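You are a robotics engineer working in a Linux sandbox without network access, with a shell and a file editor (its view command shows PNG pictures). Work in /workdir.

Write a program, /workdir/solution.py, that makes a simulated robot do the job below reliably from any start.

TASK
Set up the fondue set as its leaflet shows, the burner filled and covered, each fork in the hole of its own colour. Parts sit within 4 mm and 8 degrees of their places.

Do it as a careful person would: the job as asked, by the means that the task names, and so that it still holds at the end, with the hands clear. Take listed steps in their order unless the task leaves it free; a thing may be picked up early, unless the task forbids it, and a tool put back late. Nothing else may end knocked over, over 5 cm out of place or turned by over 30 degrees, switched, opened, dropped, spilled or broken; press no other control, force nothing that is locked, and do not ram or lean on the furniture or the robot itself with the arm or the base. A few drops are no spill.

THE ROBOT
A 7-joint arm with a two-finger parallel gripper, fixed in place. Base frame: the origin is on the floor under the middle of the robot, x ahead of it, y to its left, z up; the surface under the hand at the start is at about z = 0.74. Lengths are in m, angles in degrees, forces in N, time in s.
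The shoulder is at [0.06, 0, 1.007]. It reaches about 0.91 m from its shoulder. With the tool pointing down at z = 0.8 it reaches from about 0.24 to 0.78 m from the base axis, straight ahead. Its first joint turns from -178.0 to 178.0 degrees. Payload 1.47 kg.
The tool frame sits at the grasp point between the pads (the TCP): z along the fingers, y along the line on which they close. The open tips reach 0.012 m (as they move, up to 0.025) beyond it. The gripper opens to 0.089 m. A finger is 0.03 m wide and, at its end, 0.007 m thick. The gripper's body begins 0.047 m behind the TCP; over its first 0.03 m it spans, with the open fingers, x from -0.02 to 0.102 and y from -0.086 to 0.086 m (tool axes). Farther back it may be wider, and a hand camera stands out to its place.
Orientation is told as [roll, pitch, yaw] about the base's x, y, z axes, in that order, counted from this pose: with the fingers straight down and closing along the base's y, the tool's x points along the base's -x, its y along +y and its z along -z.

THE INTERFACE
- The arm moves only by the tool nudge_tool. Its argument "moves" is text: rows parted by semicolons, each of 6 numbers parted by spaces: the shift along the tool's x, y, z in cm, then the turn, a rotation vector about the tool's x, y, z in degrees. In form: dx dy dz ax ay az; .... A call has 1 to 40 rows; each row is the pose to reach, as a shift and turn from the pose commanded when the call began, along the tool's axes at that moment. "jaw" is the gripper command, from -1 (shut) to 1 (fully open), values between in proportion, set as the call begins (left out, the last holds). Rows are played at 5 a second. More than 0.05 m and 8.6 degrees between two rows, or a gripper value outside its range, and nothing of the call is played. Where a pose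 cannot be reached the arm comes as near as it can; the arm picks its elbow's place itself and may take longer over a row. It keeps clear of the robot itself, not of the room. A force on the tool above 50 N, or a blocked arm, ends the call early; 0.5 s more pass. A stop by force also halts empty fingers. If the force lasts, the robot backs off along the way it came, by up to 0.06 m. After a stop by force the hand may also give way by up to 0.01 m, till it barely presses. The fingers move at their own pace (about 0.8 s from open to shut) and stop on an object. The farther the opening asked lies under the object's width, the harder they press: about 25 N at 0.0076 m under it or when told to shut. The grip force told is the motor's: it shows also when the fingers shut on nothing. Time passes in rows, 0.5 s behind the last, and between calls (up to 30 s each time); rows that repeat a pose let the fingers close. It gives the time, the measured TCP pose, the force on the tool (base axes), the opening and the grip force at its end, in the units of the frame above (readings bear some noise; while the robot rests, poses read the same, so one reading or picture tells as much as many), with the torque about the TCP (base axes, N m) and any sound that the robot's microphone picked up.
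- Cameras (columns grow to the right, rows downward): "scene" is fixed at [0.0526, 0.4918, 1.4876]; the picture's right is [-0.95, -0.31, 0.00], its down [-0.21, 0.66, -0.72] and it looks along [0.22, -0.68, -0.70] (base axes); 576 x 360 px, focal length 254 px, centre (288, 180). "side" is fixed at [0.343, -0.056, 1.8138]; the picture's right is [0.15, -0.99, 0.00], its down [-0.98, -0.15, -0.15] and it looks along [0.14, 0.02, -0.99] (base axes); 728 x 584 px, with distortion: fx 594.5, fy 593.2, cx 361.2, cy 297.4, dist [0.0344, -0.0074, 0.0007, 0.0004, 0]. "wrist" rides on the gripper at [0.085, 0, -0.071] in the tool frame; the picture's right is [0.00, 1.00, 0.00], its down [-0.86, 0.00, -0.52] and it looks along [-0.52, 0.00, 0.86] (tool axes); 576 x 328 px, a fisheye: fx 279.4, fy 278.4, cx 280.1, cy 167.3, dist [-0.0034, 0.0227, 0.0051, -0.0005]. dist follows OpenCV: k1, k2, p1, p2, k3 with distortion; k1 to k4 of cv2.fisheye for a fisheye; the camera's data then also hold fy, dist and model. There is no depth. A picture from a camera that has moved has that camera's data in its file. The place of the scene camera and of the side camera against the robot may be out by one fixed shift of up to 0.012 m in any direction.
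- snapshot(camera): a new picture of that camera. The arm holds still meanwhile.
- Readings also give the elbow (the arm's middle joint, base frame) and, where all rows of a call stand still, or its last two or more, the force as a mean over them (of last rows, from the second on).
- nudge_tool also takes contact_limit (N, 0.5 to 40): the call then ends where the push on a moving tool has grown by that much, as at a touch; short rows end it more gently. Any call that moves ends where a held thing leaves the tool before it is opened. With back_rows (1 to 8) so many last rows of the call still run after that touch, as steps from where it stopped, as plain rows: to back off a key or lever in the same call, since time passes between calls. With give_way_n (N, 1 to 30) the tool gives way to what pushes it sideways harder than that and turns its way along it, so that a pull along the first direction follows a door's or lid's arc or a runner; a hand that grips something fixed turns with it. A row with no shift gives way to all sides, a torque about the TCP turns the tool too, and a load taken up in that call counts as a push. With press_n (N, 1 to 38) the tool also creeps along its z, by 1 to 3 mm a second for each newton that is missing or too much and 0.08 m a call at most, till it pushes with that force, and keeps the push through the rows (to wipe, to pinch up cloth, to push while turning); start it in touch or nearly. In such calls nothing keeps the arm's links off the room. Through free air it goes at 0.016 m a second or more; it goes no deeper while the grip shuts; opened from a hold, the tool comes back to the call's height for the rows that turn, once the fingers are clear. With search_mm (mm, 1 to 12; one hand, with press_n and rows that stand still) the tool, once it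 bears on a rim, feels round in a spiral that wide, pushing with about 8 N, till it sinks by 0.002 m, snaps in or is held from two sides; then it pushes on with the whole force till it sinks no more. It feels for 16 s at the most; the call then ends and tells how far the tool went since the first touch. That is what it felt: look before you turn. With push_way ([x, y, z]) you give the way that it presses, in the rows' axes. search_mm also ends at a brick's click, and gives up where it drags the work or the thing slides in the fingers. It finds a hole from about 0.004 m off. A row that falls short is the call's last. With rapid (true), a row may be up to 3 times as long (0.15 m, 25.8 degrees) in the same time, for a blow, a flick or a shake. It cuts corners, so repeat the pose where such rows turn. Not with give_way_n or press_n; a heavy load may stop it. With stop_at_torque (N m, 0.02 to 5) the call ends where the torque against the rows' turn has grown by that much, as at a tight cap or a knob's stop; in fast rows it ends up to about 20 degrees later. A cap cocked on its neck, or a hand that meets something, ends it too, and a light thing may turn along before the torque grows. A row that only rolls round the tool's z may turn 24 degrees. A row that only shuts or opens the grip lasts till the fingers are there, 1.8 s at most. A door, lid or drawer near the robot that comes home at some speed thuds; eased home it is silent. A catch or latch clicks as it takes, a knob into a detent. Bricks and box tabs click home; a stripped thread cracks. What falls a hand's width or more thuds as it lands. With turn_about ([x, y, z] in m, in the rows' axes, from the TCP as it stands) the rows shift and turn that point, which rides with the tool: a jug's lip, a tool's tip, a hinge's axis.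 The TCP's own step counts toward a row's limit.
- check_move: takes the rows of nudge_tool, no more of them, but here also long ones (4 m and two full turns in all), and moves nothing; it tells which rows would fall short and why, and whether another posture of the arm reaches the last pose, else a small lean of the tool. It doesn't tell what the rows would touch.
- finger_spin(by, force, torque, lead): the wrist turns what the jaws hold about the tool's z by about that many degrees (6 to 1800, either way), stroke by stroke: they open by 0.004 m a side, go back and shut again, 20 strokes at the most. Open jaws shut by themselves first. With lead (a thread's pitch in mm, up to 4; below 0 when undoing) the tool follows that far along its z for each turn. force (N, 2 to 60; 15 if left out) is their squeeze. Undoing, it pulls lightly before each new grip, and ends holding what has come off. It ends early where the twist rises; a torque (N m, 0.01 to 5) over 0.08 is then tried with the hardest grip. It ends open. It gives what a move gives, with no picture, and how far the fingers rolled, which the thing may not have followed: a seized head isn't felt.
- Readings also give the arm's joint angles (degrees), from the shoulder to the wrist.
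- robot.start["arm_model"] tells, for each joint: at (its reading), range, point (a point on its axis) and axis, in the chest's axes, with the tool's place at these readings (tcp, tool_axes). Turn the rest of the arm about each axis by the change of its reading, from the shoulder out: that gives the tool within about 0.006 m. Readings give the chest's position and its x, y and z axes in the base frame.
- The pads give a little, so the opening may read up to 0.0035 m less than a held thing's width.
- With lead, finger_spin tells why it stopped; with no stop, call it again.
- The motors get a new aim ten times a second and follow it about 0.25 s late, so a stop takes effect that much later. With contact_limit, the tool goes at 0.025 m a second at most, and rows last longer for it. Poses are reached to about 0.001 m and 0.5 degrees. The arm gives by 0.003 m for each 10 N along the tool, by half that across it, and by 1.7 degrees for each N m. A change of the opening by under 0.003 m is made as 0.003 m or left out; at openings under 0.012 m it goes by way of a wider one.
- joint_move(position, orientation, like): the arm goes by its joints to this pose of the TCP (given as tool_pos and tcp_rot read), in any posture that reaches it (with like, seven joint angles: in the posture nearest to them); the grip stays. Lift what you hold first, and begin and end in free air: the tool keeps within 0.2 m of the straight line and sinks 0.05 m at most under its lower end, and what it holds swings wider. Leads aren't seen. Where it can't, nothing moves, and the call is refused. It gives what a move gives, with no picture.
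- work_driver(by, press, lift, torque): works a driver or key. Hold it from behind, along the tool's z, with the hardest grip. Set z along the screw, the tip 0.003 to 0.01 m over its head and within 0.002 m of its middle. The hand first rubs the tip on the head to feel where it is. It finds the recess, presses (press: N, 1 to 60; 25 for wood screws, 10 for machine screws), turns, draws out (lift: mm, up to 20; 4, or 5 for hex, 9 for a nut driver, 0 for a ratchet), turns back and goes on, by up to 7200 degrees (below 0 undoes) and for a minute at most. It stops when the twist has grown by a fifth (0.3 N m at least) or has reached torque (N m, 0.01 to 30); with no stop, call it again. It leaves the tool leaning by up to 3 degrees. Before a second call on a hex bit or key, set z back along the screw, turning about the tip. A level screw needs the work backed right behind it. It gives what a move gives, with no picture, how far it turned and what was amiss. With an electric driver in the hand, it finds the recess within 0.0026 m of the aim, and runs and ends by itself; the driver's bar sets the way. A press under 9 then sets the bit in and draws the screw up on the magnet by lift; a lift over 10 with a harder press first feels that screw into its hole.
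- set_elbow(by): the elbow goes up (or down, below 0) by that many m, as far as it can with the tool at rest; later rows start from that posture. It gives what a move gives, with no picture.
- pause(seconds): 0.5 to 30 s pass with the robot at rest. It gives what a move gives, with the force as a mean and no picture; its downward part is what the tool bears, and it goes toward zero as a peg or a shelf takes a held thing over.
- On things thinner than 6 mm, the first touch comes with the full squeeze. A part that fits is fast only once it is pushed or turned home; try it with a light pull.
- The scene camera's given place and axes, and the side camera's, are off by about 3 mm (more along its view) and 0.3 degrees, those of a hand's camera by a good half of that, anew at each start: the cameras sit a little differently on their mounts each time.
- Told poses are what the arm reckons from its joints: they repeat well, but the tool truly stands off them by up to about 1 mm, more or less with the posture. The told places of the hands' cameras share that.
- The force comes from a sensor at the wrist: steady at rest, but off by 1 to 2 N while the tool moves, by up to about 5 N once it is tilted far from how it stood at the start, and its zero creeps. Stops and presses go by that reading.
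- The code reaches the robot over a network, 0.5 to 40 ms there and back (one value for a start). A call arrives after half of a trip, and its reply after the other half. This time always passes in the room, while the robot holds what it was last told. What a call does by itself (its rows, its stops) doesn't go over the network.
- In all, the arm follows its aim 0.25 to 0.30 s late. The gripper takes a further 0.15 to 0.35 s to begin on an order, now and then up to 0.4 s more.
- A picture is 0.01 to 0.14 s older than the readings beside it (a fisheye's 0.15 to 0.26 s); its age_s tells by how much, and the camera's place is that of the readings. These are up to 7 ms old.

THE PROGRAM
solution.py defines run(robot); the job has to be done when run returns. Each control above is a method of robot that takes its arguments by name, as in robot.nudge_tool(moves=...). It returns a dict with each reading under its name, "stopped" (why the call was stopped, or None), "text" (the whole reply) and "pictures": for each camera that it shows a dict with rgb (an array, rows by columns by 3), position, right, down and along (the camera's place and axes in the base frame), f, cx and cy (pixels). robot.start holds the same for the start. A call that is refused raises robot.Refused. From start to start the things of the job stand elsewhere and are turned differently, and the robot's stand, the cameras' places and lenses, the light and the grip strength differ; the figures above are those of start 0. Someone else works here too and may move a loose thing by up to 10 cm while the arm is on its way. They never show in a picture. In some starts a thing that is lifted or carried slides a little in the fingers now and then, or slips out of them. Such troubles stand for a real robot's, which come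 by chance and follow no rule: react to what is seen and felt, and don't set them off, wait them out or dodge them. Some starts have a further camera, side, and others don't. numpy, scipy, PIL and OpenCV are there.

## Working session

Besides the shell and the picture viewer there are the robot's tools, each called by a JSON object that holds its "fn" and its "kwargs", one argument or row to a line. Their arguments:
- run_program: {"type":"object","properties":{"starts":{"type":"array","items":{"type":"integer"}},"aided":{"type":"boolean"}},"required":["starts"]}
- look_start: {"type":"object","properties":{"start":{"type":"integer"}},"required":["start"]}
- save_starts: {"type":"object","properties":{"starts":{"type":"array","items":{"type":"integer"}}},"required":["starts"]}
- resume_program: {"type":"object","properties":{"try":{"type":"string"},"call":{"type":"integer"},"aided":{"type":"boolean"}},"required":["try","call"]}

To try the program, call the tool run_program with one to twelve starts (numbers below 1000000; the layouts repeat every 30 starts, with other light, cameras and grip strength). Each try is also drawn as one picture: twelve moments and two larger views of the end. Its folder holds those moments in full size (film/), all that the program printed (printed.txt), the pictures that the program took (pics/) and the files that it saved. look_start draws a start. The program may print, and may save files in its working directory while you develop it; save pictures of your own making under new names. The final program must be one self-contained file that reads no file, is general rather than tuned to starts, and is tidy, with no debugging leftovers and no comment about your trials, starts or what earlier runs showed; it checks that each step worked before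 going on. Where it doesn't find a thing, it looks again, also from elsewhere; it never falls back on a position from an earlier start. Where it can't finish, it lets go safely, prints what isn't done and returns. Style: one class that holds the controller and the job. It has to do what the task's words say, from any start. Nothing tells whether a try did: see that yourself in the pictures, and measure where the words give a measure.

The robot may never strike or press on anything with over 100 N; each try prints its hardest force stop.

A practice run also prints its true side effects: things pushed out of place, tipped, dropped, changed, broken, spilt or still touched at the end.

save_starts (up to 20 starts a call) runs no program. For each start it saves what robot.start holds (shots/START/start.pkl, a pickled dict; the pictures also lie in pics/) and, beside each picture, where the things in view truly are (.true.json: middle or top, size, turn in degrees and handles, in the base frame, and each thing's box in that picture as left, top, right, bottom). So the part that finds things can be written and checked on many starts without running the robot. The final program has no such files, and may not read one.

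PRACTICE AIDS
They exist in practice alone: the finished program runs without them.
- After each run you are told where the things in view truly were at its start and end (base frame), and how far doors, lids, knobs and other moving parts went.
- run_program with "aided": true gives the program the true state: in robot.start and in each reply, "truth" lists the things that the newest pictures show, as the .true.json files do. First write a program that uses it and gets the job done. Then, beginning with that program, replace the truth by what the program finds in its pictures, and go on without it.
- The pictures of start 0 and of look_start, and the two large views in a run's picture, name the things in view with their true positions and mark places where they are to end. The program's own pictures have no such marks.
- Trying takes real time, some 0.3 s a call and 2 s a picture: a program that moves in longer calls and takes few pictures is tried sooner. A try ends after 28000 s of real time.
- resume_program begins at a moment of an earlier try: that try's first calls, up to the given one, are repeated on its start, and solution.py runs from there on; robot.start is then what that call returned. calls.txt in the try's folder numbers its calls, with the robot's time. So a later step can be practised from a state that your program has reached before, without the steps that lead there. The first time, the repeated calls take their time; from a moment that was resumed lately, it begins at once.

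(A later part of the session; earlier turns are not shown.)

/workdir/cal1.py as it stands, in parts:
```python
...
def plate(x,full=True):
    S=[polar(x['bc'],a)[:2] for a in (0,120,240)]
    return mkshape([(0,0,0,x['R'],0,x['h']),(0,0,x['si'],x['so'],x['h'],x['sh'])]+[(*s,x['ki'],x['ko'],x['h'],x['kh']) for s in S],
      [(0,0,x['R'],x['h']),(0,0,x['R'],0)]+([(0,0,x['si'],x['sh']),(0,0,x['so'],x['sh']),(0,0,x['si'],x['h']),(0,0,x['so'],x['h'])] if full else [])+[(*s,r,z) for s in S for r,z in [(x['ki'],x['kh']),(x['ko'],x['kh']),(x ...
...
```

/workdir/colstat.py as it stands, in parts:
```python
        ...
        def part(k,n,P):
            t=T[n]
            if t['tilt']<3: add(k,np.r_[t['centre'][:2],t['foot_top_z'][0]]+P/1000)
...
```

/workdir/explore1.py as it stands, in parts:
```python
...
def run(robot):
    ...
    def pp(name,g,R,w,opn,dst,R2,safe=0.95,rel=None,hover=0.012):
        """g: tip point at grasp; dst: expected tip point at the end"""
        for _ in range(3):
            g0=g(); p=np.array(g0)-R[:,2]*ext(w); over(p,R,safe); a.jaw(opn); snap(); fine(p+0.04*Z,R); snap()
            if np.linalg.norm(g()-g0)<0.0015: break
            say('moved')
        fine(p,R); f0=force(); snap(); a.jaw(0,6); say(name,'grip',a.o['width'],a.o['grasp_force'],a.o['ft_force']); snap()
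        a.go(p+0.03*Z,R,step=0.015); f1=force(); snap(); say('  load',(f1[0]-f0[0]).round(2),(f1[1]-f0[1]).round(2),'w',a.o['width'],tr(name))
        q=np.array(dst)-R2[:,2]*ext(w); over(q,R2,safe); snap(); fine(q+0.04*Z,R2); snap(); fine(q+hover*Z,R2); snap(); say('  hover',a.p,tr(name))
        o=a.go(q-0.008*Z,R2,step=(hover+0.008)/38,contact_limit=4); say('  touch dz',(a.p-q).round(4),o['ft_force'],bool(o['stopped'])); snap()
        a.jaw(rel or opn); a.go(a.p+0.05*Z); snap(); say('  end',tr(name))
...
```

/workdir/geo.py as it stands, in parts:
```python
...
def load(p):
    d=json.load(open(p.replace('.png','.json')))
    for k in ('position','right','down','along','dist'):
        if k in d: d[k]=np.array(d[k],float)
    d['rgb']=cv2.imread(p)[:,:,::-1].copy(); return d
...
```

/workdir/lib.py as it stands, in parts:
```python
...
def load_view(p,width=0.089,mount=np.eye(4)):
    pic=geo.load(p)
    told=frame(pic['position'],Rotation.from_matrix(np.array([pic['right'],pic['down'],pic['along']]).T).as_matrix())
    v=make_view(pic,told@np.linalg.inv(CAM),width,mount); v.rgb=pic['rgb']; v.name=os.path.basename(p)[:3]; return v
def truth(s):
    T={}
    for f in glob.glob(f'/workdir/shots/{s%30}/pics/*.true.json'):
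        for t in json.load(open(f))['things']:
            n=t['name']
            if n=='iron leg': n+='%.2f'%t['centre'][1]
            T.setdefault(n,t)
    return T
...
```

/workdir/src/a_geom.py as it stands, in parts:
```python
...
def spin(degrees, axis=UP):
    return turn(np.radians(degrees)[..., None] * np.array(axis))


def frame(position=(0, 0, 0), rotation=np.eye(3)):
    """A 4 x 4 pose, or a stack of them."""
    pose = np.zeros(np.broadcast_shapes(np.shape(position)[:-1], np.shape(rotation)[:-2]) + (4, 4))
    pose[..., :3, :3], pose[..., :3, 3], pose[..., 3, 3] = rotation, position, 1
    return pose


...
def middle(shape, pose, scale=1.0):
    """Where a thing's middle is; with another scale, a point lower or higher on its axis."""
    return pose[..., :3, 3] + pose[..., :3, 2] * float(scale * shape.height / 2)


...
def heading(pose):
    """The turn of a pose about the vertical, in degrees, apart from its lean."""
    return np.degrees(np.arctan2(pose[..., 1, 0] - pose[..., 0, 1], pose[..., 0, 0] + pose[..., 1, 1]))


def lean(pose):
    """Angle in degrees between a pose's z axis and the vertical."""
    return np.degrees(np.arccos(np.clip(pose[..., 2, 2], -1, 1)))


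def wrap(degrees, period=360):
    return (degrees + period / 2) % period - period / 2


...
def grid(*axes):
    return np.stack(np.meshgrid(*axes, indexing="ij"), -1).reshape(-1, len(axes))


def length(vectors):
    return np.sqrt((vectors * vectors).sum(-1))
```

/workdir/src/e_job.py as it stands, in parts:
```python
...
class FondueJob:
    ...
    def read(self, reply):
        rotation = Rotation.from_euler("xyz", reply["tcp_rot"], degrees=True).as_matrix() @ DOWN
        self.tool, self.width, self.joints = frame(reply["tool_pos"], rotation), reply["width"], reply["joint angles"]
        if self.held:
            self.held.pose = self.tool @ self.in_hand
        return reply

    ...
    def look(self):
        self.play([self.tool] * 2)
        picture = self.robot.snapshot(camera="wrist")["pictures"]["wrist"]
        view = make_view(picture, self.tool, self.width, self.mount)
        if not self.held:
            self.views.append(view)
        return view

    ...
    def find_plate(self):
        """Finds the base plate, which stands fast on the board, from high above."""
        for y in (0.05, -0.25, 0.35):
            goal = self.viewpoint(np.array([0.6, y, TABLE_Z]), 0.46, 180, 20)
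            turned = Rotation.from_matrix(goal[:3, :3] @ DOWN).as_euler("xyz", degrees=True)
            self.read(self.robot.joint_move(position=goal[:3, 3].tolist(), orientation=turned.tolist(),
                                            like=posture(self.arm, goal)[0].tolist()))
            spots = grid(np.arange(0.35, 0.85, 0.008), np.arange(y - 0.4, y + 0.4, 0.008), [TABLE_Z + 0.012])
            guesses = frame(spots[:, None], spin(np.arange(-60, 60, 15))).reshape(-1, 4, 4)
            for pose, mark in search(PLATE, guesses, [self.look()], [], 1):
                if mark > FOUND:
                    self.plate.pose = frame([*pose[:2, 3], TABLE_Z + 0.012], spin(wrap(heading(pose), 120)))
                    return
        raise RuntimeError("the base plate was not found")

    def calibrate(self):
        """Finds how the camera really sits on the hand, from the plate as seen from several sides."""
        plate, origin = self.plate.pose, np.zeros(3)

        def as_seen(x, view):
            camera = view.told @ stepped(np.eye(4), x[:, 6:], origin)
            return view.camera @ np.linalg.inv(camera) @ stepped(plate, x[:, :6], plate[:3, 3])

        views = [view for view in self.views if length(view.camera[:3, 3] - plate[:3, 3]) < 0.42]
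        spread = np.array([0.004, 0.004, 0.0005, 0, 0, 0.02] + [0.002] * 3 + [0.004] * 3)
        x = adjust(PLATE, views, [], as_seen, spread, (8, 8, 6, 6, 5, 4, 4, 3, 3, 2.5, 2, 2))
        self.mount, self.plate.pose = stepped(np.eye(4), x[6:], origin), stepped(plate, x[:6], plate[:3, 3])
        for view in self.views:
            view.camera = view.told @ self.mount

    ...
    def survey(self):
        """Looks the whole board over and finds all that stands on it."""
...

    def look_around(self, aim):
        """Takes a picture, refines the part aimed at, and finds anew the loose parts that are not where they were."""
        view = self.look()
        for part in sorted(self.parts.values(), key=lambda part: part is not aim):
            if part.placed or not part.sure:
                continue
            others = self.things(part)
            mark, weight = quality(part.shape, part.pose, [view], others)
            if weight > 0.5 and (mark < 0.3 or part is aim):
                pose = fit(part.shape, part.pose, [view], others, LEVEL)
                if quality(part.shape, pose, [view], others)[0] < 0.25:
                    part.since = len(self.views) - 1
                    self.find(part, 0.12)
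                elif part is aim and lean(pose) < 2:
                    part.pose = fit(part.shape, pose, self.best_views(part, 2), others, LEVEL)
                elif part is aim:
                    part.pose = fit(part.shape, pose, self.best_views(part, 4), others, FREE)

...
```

```bash
cd /workdir; cat lib.py; echo ------; cat t_find.py; echo ------; cat t_plan.py; echo -----; ls runs/011_start1 runs/011_start1/pics | head -50; cat solution.py | head -60
```

```text
import glob as _g, json, pickle, os, sys, time
for _f in sorted(_g.glob('/workdir/src/*.py')): exec(compile(open(_f).read(),_f,'exec'))
import glob, geo
np.set_printoptions(precision=4,suppress=True,linewidth=170)
CAM=frame([0.085,0,-0.071],Rotation.from_matrix(np.array([[0,1,0],[-0.8554,0,-0.5180],[-0.5180,0,0.8554]]).T).as_matrix())
def load_view(p,width=0.089,mount=np.eye(4)):
    pic=geo.load(p)
    told=frame(pic['position'],Rotation.from_matrix(np.array([pic['right'],pic['down'],pic['along']]).T).as_matrix())
    v=make_view(pic,told@np.linalg.inv(CAM),width,mount); v.rgb=pic['rgb']; v.name=os.path.basename(p)[:3]; return v
def truth(s):
    T={}
    for f in glob.glob(f'/workdir/shots/{s%30}/pics/*.true.json'):
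        for t in json.load(open(f))['things']:
            n=t['name']
            if n=='iron leg': n+='%.2f'%t['centre'][1]
            T.setdefault(n,t)
    return T
def overlay(v,items,k=2,gain=1.2,box=None,others=(),spots=False,skin=False):
    im=cv2.resize((255*(v.rgb[:,:,::-1]/255.)**(1/gain)).astype(np.uint8),None,fx=k,fy=k,interpolation=cv2.INTER_CUBIC)
    al=[]
    def dot(uv,c,r=14):
        for u in uv: cv2.circle(im,tuple(int(x) for x in ((u+0.5)*k-0.5)*16),r,c,-1,cv2.LINE_AA,4)
    for sh,pose in items:
        if not len(sh.edges) or skin:
            for b in sh.boxes:
                c=grid(*b.T)
                for i in range(8):
                    for j in range(i):
                        if bin(i^j).count('1')==1: dot(project(v,carry(pose,np.linspace(c[i],c[j],40))),(255,0,255),10)
            if not len(sh.edges): continue
        P,_=outline(v,sh,pose,others)
        al.append(project(v,carry(pose,sh.skin)))
        if len(P): dot(project(v,carry(pose,P[:,:3])),(0,255,0))
        if spots: dot(project(v,carry(pose,sh.spots)),(0,0,255),20)
    if box and al:
        uv=np.vstack(al)*k; c=(uv.min(0)+uv.max(0))/2; h=max((uv.max(0)-uv.min(0)).max()/2*1.2,30*k); s=box/2/h
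        im=cv2.warpAffine(im,np.array([[s,0,box/2-s*c[0]],[0,s,box/2-s*c[1]]]),(box,box),flags=cv2.INTER_AREA)
    elif box: im=cv2.resize(im,(box,box))
    return im
def sheet(ims,cols,out='/workdir/v/m.png'):
    ims=list(ims)
    while len(ims)%cols: ims.append(np.zeros_like(ims[0]))
    cv2.imwrite(out,np.vstack([np.hstack(ims[i:i+cols]) for i in range(0,len(ims),cols)]))
------
from lib import *
cal=pickle.load(open('cal011.pkl','rb'))
SH={'fondue pot':POT,'fork ring':FORK_RING,'iron pot ring':RING,'fuel gel insert':GEL,'brass burner collar':COLLAR,'snuffer':SNUFFER,'burner cup':CUP}
ims=[]
for s in map(int,sys.argv[1:]):
  M,pp=cal[s]; T=truth(s)
  V=[load_view(f,mount=M) for f in sorted(glob.glob(f'runs/011_start{s}/pics/*wrist.png'))[1:]]
  O=[Record(shape=PLATE,pose=pp)]
  def go(n,sh,rests,centre,span,count=3,k=1,t=None):
    t0=time.time(); F=search(sh,rests,V,centre,span,O,count); res=[]
    for p,q in F[:k]:
        c=middle(sh,p); O.append(Record(shape=sh,pose=p)); res.append(p)
        if n=='leaflet': print('leaflet',s,p[:3,3]-[0,pp[1,3],0],'%.1f %.1f'%(heading(p),lean(p)),[round(q,2) for _,q in F],'%.1fs'%(time.time()-t0)); continue
        t=min([T[x] for x in T if x.startswith(n)],key=lambda t:length(c-t['centre'])); e=(c-t['centre'])*1000
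        if n=='iron pot ring': e[0]+=10
        if sh in (CUP,SNUFFER) if False else (n in('snuffer','burner cup') or length(e)>2.5 or q<0.5):
          print('%-8s %2d'%(n[:8],s),'err',e.round(1),'tilt %.0f/%d'%(lean(p),t['tilt']),'q',' '.join('%.2f@%d'%(q,1000*length(pose[:3,3]-p[:3,3])) for pose,q in F),'%.1fs'%(time.time()-t0),flush=True)
    return res
  c0=pp[:2,3]+[0.05,0]; z=pp[2,3]
  fk=[go(c+' fondue fork',fork_shape(c),frame([[0,0,z+0.004]]),c0,(0.28,0.48),2)[0] for c in COLOURS]
  O.append(Record(shape=RACK,pose=frame(np.mean([p[:3,3] for p in fk],0))))
  lg=go('iron leg',LEG,frame([[0,0,z+0.003]]),c0,(0.28,0.48),5,3)
  O.append(Record(shape=HOLDER,pose=frame(np.mean([p[:3,3] for p in lg],0))))
  go('leaflet',LEAFLET,frame([0,0,z-0.008],spin(np.arange(-8,9,2.))@spin(30,[0,1,0])),c0+[0.21,0],(0.07,0.25),2)
  for n,sh in SH.items(): go(n,sh,frame([0,0,z],spin(np.arange(0,sh.period or 1,15.))),c0,(0.28,0.48),4 if sh is CUP or sh is SNUFFER else 2)
  for i in (0,8): cv2.imwrite(f'/tmp/ov_{s}_{i}.png',overlay(V[i],[(o.shape,o.pose) for o in O]+[(BOARD,pp)],k=2))
------
from lib import *
MAP={'burner cup':'burner cup','fuel gel':'fuel gel insert','collar':'brass burner collar','snuffer':'snuffer','pot ring':'iron pot ring','pot':'fondue pot','fork ring':'fork ring'}
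def world(s,rng=None):
    st=pickle.load(open(f'shots/{s}/start.pkl','rb')); j=FondueJob(Record(start=st)); T=truth(s); y0=T['red fondue fork']['centre'][1]+0.18
    j.plate.pose=frame([.55,y0,.752]); j.floors=[Record(shape=BOARD,pose=j.plate.pose),Record(shape=TABLE,pose=raised(j.plate.pose,-.012))]
    j.furniture=[Record(shape=LEAFLET,pose=frame([.795,y0,.745],spin(30,[0,1,0]))),Record(shape=RACK,pose=frame([.705,y0-.18,.756])),Record(shape=HOLDER,pose=frame([.48,y0+.215,.755]))]
    for n,p in j.parts.items():
        p.sure=True
        if n.startswith('leg'): p.pose=frame([.48,y0+.115+.05*int(n[-1]),.755]); continue
        t=T[MAP.get(n) or n.replace(' fork',' fondue fork')]; c=np.array(t['centre'])
        if n=='pot ring': c[0]-=0.01
        R=spin(t['yaw']+90.)
        if t['tilt']>2:
            d=inside(j.plate.pose,c); out=np.array([max(0,d[0]-0.2)-max(0,-0.1-d[0]),max(0,d[1]-0.345),0]); out/=length(out)
            R=spin(float(t['tilt']),np.cross(UP,out))@R
            p.pose=frame(c-R[:,2]*p.shape.height/2,R)
        else: p.pose=frame([c[0],c[1],t['foot_top_z'][0]],R)
    return j
def teleport(j,tool,width):
    j.tool=tool; j.width=width; j.joints=posture(j.arm,tool)[0]
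    if j.held: j.held.pose=tool@j.in_hand
if __name__=='__main__':
  for s in map(int,sys.argv[1:]):
    j=world(s); teleport(j,j.viewpoint(j.on_board(.13,-.26,.008),.34,100,15),.089); out=[]; t0=time.time()
    for n,p in j.parts.items():
        try:
            g,o=j.choose_grip(p); tool=p.pose@g
            gap=clearance(tool,hand_points(o),j.things(p,j.plate)); txt='%s %d/%d/%d'%(n[:4],lean(g@frame(rotation=DOWN)),o*1000,gap*1000)
            j.width=o; high=raised(tool,np.array([0.11,0.08,0.05])); j.route(high[posture(j.arm,high)[1]][0])
            j.held=p; j.in_hand=np.linalg.inv(g); teleport(j,raised(tool,0.016),p.width)
            c=j.choose_seat(p); goal=raised(j.seat(p)[c],p.depth+0.017)@g; r=j.route(goal)
            txt+=' h%d'%(1000*((r@j.in_hand)[:,2,3].max()-.752))
            teleport(j,raised(goal,0.05),p.openings[-1]); j.held=None; p.pose=j.seat(p)[c]; p.placed=True
            out.append(txt)
        except RuntimeError as e:
            out.append('**%s %s**'%(n,e)); j.held=None; p.pose=j.seat(p)[0]
    print(s,'%.0fs'%(time.time()-t0),' | '.join(out),flush=True)
-----
runs/011_start1:
calls.txt
film
film.png
log.json
pics
printed.txt
solution.py

runs/011_start1/pics:
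000_scene.json
000_scene.png
000_side.json
000_side.png
000_wrist.json
000_wrist.png
003_wrist.json
003_wrist.png
007_wrist.json
007_wrist.png
011_wrist.json
011_wrist.png
014_wrist.json
014_wrist.png
018_wrist.json
018_wrist.png
021_wrist.json
021_wrist.png
025_wrist.json
025_wrist.png
028_wrist.json
028_wrist.png
032_wrist.json
032_wrist.png
import sys,io,contextlib,json
sys.path.insert(0,'/workdir')
from base import *
def O(yaw,tilt=0,az=0):
    ax=np.array([np.sin(np.radians(az)),-np.cos(np.radians(az)),0])
    return Rot.from_rotvec(ax*tilt,degrees=True).as_matrix()@ori(yaw)
def run(robot):
    a=Arm(robot); log=[]
    def look(P,d,yaw,tilt=0,az=None,first=False):
        P=np.array(P); az=np.degrees(np.arctan2(P[1],P[0]-0.06)) if az is None else az
        R=O(yaw,tilt,az); q=np.array([0.085,0,-0.071])+d*np.array([-0.36,0,0.933])
        p=P-R@q
        if first: a.jgo(p,R)
        else:
            m=Rot.from_matrix(R@a.R.T).as_rotvec(degrees=True)
            a.go(p,R,hold=2)
        a.go(p,R,hold=1); a.snap(); t=a.so['truth']; t=t if isinstance(t,list) else t['things']
        log.append(dict(truth=t,q=a.o['joint angles'],p=a.o['tool_pos'],want=p.tolist(),width=a.o['width'])); return t
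    with contextlib.redirect_stdout(io.StringIO()):
        t=look([0.6,0.06,0.75],0.45,180,20,first=True)
        y0=[x for x in t if x['name']=='red fondue fork'][0]['centre'][1]+0.18
        C=np.array([0.55,y0,0.76])
        look(C,0.30,180,20)
        look(C,0.28,90,0)
        look(C+[0.08,0.27,0],0.32,130,20)
        look(C+[0.08,0.27,0],0.32,220,20)
        look(C,0.28,270,0)
        look(C,0.28,180,-10)
        look(C+[0.06,-0.18,0],0.32,220,15)
        look(C+[0.06,-0.18,0],0.32,130,15)
    json.dump(log,open('log.json','w'))
    print([ (round(l['q'][2]),round(1000*np.linalg.norm(np.array(l['p'])-l['want']))) for l in log],a.o['t'])
```

```bash
cd /workdir; cat > t_find.py <<'EOF'
from lib import *
MAP={'burner cup':'burner cup','fuel gel':'fuel gel insert','collar':'brass burner collar','snuffer':'snuffer','pot ring':'iron pot ring','pot':'fondue pot','fork ring':'fork ring'}
def tname(n): return MAP.get(n) or ('iron leg' if n.startswith('leg') else n.replace(' fork',' fondue fork'))
_search=search; LAST=[]
def search(*a):
    r=_search(*a); LAST[:]=r; return r
import lib; lib.search=search
class J(FondueJob):
    def find_plate(self):
        v=self.pre[0]; self.views.append(v); y=0.05; t0=time.time()
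        spots = grid(np.arange(0.35, 0.85, 0.008), np.arange(y - 0.4, y + 0.4, 0.008), [TABLE_Z + 0.012])
        guesses = frame(spots[:, None], spin(np.arange(-60, 60, 15))).reshape(-1, 4, 4)
        pose,mark=search(PLATE, guesses, [v], [], 1)[0]
        self.plate.pose = frame([*pose[:2, 3], TABLE_Z + 0.012], spin(wrap(heading(pose), 120)))
        print('plate',pose[:3,3],'%.1f %.2f %.1fs'%(heading(pose),mark,time.time()-t0))
        self.views+=self.pre[1:]
    def look_at(self,*a): pass
    def find(self,part,span=None):
        t0=time.time(); ok=super().find(part,span); n=tname(part.name)
        if not LAST: print('   ',part.name,'nothing'); return ok
        c=middle(part.shape,LAST[0][0]); t=min([self.T[x] for x in self.T if x==n or n=='iron leg' and x.startswith(n)],key=lambda t:length(c-t['centre'])); e=(c-t['centre'])*1000
        if n=='iron pot ring': e[0]+=10
        print('  %-10s'%part.name[:10],'err',e.round(1),'tilt %.0f/%d'%(lean(LAST[0][0]),t['tilt']),'q',' '.join('%.2f@%d'%(q,1000*length(pose[:3,3]-LAST[0][0][:3,3])) for pose,q in LAST),'%.1fs'%(time.time()-t0),'' if ok else 'MISS',flush=True)
        return ok
    def locate(self,part): self.find(part)
if __name__=='__main__':
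  for s in map(int,sys.argv[1:]):
    st=pickle.load(open(f'shots/{s}/start.pkl','rb')); j=J(Record(start=st)); j.T=truth(s); print('start',s)
    j.pre=[load_view(f) for f in sorted(glob.glob(f'runs/011_start{s}/pics/*wrist.png'))[1:]]
    j.survey()
EOF
export OMP_NUM_THREADS=1; (python t_find.py 13 25 > /tmp/a.txt 2>&1 &  python t_find.py 15 21 > /tmp/b.txt 2>&1; wait); cat /tmp/a.txt /tmp/b.txt
```

```text
start 13
plate [0.5514 0.0103 0.752 ] 0.2 0.57 0.2s
  blue fork  err [ 0.4 -0.5  0.1] tilt 0/0 q 0.62@0 0.6s 
  white fork err [ 0.4 -0.3  0.1] tilt 0/0 q 0.47@0 0.26@227 0.8s 
  green fork err [ 0.4 -0.6  0.1] tilt 0/0 q 0.72@0 0.6s 
  purple for err [ 0.4 -0.2  0.1] tilt 0/0 q 0.69@0 0.6s 
  yellow for err [ 0.5 -0.2  0.1] tilt 0/0 q 0.65@0 0.6s 
  red fork   err [ 0.3 -0.4  0.1] tilt 0/0 q 0.69@0 0.6s 
  leg 1      err [ 0.4 -0.4  0.8] tilt 0/0 q 0.62@0 0.56@100 1.3s 
  leg 2      err [ 0.1 -0.3  0.8] tilt 0/0 q 0.56@0 0.54@49 1.3s 
  leg 3      err [ 0.4 -0.3  0.8] tilt 0/0 q 0.54@0 0.13@224 1.2s 
  pot        err [ 0.1 -0.6  0.8] tilt 16/16 q 0.67@0 0.67@0 2.6s 
  fork ring  err [ 0.4 -0.2  0.6] tilt 0/0 q 0.67@0 3.7s 
  pot ring   err [0.2 0.  0.1] tilt 0/0 q 0.70@0 0.10@101 2.9s 
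  fuel gel   err [ 0.6 -0.6  0.3] tilt 0/0 q 0.75@0 1.0s 
  collar     err [-0.5  1.3  0.8] tilt 0/0 q 0.38@0 0.38@0 1.5s MISS
  snuffer    err [-0.1 -1.1  0.3] tilt 0/0 q 0.81@0 0.46@145 0.43@122 0.30@333 3.2s 
  burner cup err [0.7 0.2 0.3] tilt 0/0 q 0.59@0 0.27@146 0.24@271 0.16@678 4.4s 
start 25
plate [ 0.5514 -0.0889  0.752 ] -0.1 0.59 0.3s
  blue fork  err [ 0.9 -0.3  2.2] tilt 1/0 q 0.68@0 0.6s 
  white fork err [ 0.6 -0.1 -0.1] tilt 0/0 q 0.43@0 0.10@225 0.9s 
  green fork err [ 0.6 -0.5 -0.1] tilt 0/0 q 0.72@0 0.6s 
  purple for err [ 0.6  0.2 -0.1] tilt 0/0 q 0.58@0 0.6s 
  yellow for err [ 0.7  0.2 -0.1] tilt 0/0 q 0.61@0 0.6s 
  red fork   err [ 0.3 -0.1 -0.1] tilt 0/0 q 0.66@0 0.6s 
  leg 1      err [0.2 0.2 0.6] tilt 0/0 q 0.59@0 0.54@100 1.3s 
  leg 2      err [-0.   0.6  0.6] tilt 0/0 q 0.55@0 0.54@50 1.3s 
  leg 3      err [-0.2  0.7  0.6] tilt 0/0 q 0.54@0 0.18@393 1.2s 
  pot        err [ 0.6  1.2 -0.8] tilt 12/13 q 0.66@0 0.65@0 2.3s 
  fork ring  err [0.5 0.5 0.4] tilt 0/0 q 0.61@0 3.8s 
  pot ring   err [ 0.4  0.6 -0.2] tilt 0/0 q 0.68@0 0.08@120 2.8s 
  fuel gel   err [ 0.7 -0.5  0. ] tilt 0/0 q 0.73@0 1.1s 
  collar     err [ 2.1 -4.4 -4.5] tilt 0/0 q 0.49@0 0.46@7 1.5s 
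  snuffer    err [ 0.8 -0.8  0.1] tilt 0/0 q 0.76@0 0.45@205 0.29@290 0.16@284 3.0s 
  burner cup err [ 80.4 -99.2   3.1] tilt 34/25 q 0.24@0 0.22@53 0.15@385 0.14@455 3.9s MISS
start 15
plate [0.5518 0.1087 0.752 ] 0.6 0.55 0.2s
  blue fork  err [ 0.1  0.8 -0.2] tilt 0/0 q 0.69@0 0.6s 
  white fork err [-0.   0.8 -0.2] tilt 0/0 q 0.47@0 0.23@235 0.8s 
  green fork err [-0.1  0.8 -0.2] tilt 0/0 q 0.71@0 0.6s 
  purple for err [-0.1  1.1 -0.2] tilt 0/0 q 0.64@0 0.6s 
  yellow for err [ 0.1  0.8 -0.2] tilt 0/0 q 0.66@0 0.6s 
  red fork   err [-0.1  0.9 -0.2] tilt 0/0 q 0.72@0 0.6s 
  leg 1      err [-0.6  0.3  0.5] tilt 0/0 q 0.63@0 0.47@50 1.3s 
  leg 2      err [-1.1  0.5  0.5] tilt 0/0 q 0.52@0 0.48@49 1.3s 
  leg 3      err [-0.8  0.5  0.5] tilt 0/0 q 0.48@0 0.20@254 1.1s 
  pot        err [-1.4  0.5  0.6] tilt 0/0 q 0.66@0 0.51@0 2.5s 
  fork ring  err [-0.3  1.   0.3] tilt 0/0 q 0.66@0 3.6s 
  pot ring   err [-0.8  0.7 -0.2] tilt 0/0 q 0.67@0 0.13@178 2.9s 
  fuel gel   err [-0.1  0.1 -0. ] tilt 0/0 q 0.60@0 1.0s 
  collar     err [0.  1.3 0.5] tilt 0/0 q 0.62@0 1.2s 
  snuffer    err [0.3 1.1 0. ] tilt 0/0 q 0.66@0 0.46@455 0.35@294 0.26@203 3.2s 
  burner cup err [0.4 0.8 0. ] tilt 0/0 q 0.59@0 0.28@170 0.26@232 0.20@508 4.6s 
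start 21
plate [0.55   0.0618 0.752 ] 0.2 0.61 0.3s
  blue fork  err [-0.4 -0.1 -0.2] tilt 0/0 q 0.60@0 0.6s 
  white fork err [-0.6  0.3 -0.2] tilt 0/0 q 0.46@0 0.14@119 1.0s 
  green fork err [-0.5 -0.  -0.2] tilt 0/0 q 0.72@0 0.6s 
  purple for err [-0.7  0.1 -0.2] tilt 0/0 q 0.67@0 0.7s 
  yellow for err [-0.4  0.1 -0.2] tilt 0/0 q 0.66@0 0.6s 
  red fork   err [-0.6  0.1 -0.2] tilt 0/0 q 0.75@0 0.6s 
  leg 1      err [-0.4 -0.1  0.5] tilt 0/0 q 0.65@0 0.55@100 1.3s 
  leg 2      err [-0.3  0.   0.5] tilt 0/0 q 0.61@0 0.55@50 1.3s 
  leg 3      err [-0.7  0.1  0.5] tilt 0/0 q 0.56@0 0.13@318 1.3s 
  pot        err [-0.5  0.9 -0.7] tilt 2/0 q 0.66@0 0.65@3 2.5s 
  fork ring  err [-0.5 -0.1  0.3] tilt 0/0 q 0.70@0 3.8s 
  pot ring   err [-0.6 -0.1 -0.2] tilt 0/0 q 0.71@0 0.10@110 3.0s 
  fuel gel   err [-1.   0.4 -0. ] tilt 0/0 q 0.69@0 0.9s 
  collar     err [-0.9  0.   0.5] tilt 0/0 q 0.72@0 1.2s 
  snuffer    err [-1.1  0.4 -0.3] tilt 33/36 q 0.57@0 0.46@301 0.41@226 0.30@203 3.1s 
  burner cup err [-0.6  0.8  0. ] tilt 0/0 q 0.59@0 0.25@155 0.25@156 0.15@264 3.9s 
```

```bash
cd /workdir; cat > devrun.py <<'EOF'
"""Development wrapper: runs src/*.py with logging."""
import glob as _g, json, pickle, os, sys, time, traceback
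for _f in sorted(_g.glob('/workdir/src/*.py')): exec(compile(open(_f).read(),_f,'exec'))
np.set_printoptions(precision=1,suppress=True,linewidth=200)
MAP={'burner cup':'burner cup','fuel gel':'fuel gel insert','collar':'brass burner collar','snuffer':'snuffer','pot ring':'iron pot ring','pot':'fondue pot','fork ring':'fork ring'}
def tname(n): return MAP.get(n) or ('iron leg' if n.startswith('leg') else n.replace(' fork',' fondue fork'))
LOG=None
def log(*a):
    print(*a,file=LOG,flush=True)
class Spy:
    def __init__(s,robot): s.r=robot; s.start=robot.start; s.Refused=robot.Refused; s.n=0; s.t=0; s.truth=[]; s.job=None; s.snaps=[]
    def __getattr__(s,name):
        f=getattr(s.r,name)
        def call(**k):
            s.n+=1
            try: o=f(**k)
            except s.Refused as e:
                log(f'   #{s.n} {name} REFUSED {e}'); raise
            if 'truth' in o and name=='snapshot':
                t=o['truth']; s.truth=t if isinstance(t,list) else t['things']
            if name=='snapshot':
                j=s.job; log(f'   #{s.n} snap')
                s.snaps.append(dict(n=s.n,camera=k.get('camera'),tool=j.tool,width=j.width,mount=j.mount,truth=s.truth,held=j.held and j.held.name,plate=j.plate.pose,
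                    parts={n:(p.pose,p.sure,p.placed) for n,p in j.parts.items()},furniture=[f.pose for f in j.furniture]))
            else:
                s.t=o['t']; ex={a:(round(b,3) if isinstance(b,float) else b) for a,b in k.items() if a not in('moves','position','orientation','like')}
                snd=[l for l in o['text'].split('\n') if 'sound' in l.lower() or 'heard' in l.lower()]
                log(f'   #{s.n} t{o["t"]:.0f} {name[:5]}',k.get('moves','').count(';')+1,ex or '',np.array(o['tool_pos'])*1000,np.array(o['tcp_rot']),'w%.1f'%(1000*o['width']),'F',np.array(o['ft_force']),'J3 %.0f J7 %.0f'%(o['joint angles'][2],o['joint angles'][6]),o['stopped'] or '',*snd)
            return o
        return call
def desc(part):
    if part.pose is None: return 'none'
    return '%s l%.0f h%.0f'%(middle(part.shape,part.pose)*1000,lean(part.pose),heading(part.pose))
_settle=settle
def settle(*a,**k):
    r=_settle(*a,**k); MARK.append(round(float(r[1]),2)); return r
MARK=[]
class Dev(FondueJob):
    def err(s,part):
        T=[t for t in s.robot.truth if t['name']==tname(part.name)]
        if not T or part.pose is None: return ''
        c=middle(part.shape,part.pose); t=min(T,key=lambda t:length(c-t['centre'])); e=(c-t['centre'])*1000
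        return 'ERR %s tilt %d yaw %d'%(e,t['tilt'],t['yaw'])
def wrapm(name):
    base=getattr(FondueJob,name)
    def m(s,*a,**k):
        part=a[0] if a and hasattr(a[0],'name') else None; t0=time.process_time(); MARK.clear()
        if name in BIG: log(f'{name} {part.name if part else ""} ...')
        try: r=base(s,*a,**k)
        except RuntimeError as e:
            log(f' {name} !! {e}',MARK); raise
        extra=''
        if name=='choose_grip': extra='pitch %.0f open %.0f'%(lean(r[0]@frame(rotation=DOWN)),r[1]*1000)
        if name=='feel': extra='left %.1f'%(r*1000)
        if name=='gauge' and s.held: extra='in hand %s'%(s.in_hand[:3,3]*1000)
        if name=='find': extra=str(r)
        log(f' {name}',part.name+' '+desc(part)+' '+s.err(part) if part else '',extra,MARK or '','%.1fs'%(time.process_time()-t0)); MARK.clear()
        return r
    setattr(Dev,name,m)
BIG=('set_up','pick','place','recover','survey','let_go')
for n in BIG+('find','look_around','choose_grip','gauge','check','feel','calibrate'):
    if hasattr(FondueJob,n): wrapm(n)
def run(robot):
    global LOG
    LOG=open('events.txt','w'); spy=Spy(robot); job=Dev(spy); spy.job=job; t0=time.process_time()
    try: job.run()
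    except Exception: traceback.print_exc(file=LOG); print(traceback.format_exc()[-700:])
    finally:
        pickle.dump(spy.snaps,open('snaps.pkl','wb')); print('calls',spy.n,'pics',len(spy.snaps),'t',spy.t,'cpu %.0f'%(time.process_time()-t0))
EOF
cat > solution.py <<'EOF'
import sys
sys.path.insert(0,'/workdir')
from devrun import run
EOF
python -c "import solution"
```

```text
(no output)
```

{"fn": "run_program", "kwargs": {
  "starts": [0],
  "aided": true
}}

```text
start 0: the program ran to its end; ended at 448 s after 278 calls; force stops 0; side effects: none; picture: runs/012_start0/film.png
truly, at the start (base frame, m): burner cup middle [0.488, -0.315, 0.764], turned 2.0 degrees; fuel gel insert middle [0.565, -0.322, 0.767], turned 10.0 degrees; brass burner collar middle [0.643, -0.298, 0.764], turned 68.0 degrees; snuffer middle [0.448, -0.141, 0.764], turned -27.0 degrees; iron leg middle [0.48, 0.275, 0.805], turned -90.0 degrees; iron leg middle [0.48, 0.225, 0.805], turned -90.0 degrees; iron leg middle [0.48, 0.175, 0.805], turned -90.0 degrees; iron pot ring middle [0.59, 0.21, 0.758], turned -90.0 degrees; fondue pot middle [0.711, 0.366, 0.785], turned -172.0 degrees; fork ring middle [0.704, 0.12, 0.765], turned -90.0 degrees; red fondue fork middle [0.73, -0.17, 0.821], turned -90.0 degrees; yellow fondue fork middle [0.68, -0.215, 0.821], turned -90.0 degrees; green fondue fork middle [0.68, -0.125, 0.821], turned -90.0 degrees; blue fondue fork middle [0.73, -0.215, 0.821], turned -90.0 degrees; white fondue fork middle [0.68, -0.17, 0.821], turned -90.0 degrees; purple fondue fork middle [0.73, -0.125, 0.821], turned -90.0 degrees
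truly, at the end (base frame, m): burner cup middle [0.55, 0.01, 0.773], turned 46.0 degrees; fuel gel insert middle [0.549, 0.011, 0.794], turned 166.0 degrees; brass burner collar middle [0.643, -0.298, 0.764], turned 68.0 degrees; snuffer middle [0.448, -0.141, 0.764], turned -27.0 degrees; iron leg middle [0.48, 0.275, 0.805], turned -90.0 degrees; iron leg middle [0.48, 0.225, 0.805], turned -90.0 degrees; iron leg middle [0.48, 0.175, 0.805], turned -90.0 degrees; iron pot ring middle [0.59, 0.21, 0.758], turned -90.0 degrees; fondue pot middle [0.711, 0.366, 0.785], turned -172.0 degrees; fork ring middle [0.704, 0.12, 0.765], turned -90.0 degrees; red fondue fork middle [0.73, -0.17, 0.821], turned -90.0 degrees; yellow fondue fork middle [0.68, -0.215, 0.821], turned -90.0 degrees; green fondue fork middle [0.68, -0.125, 0.821], turned -90.0 degrees; blue fondue fork middle [0.73, -0.215, 0.821], turned -90.0 degrees; white fondue fork middle [0.68, -0.17, 0.821], turned -90.0 degrees; purple fondue fork middle [0.73, -0.125, 0.821], turned -90.0 degrees
fuel gel: it does not sit in its place
fuel gel: it does not sit in its place
fuel gel: it does not sit in its place
fuel gel: the fuel gel was not found
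fuel gel: the fuel gel was not found
Stopped: the fuel gel could not be set up. Not done: fuel gel, collar, snuffer, leg 1, leg 2, leg 3, pot ring, pot, fork ring, blue fork, white fork, green fork, purple fork, yellow fork, red fork.
calls 278 pics 65 t 447.6 cpu 70
```

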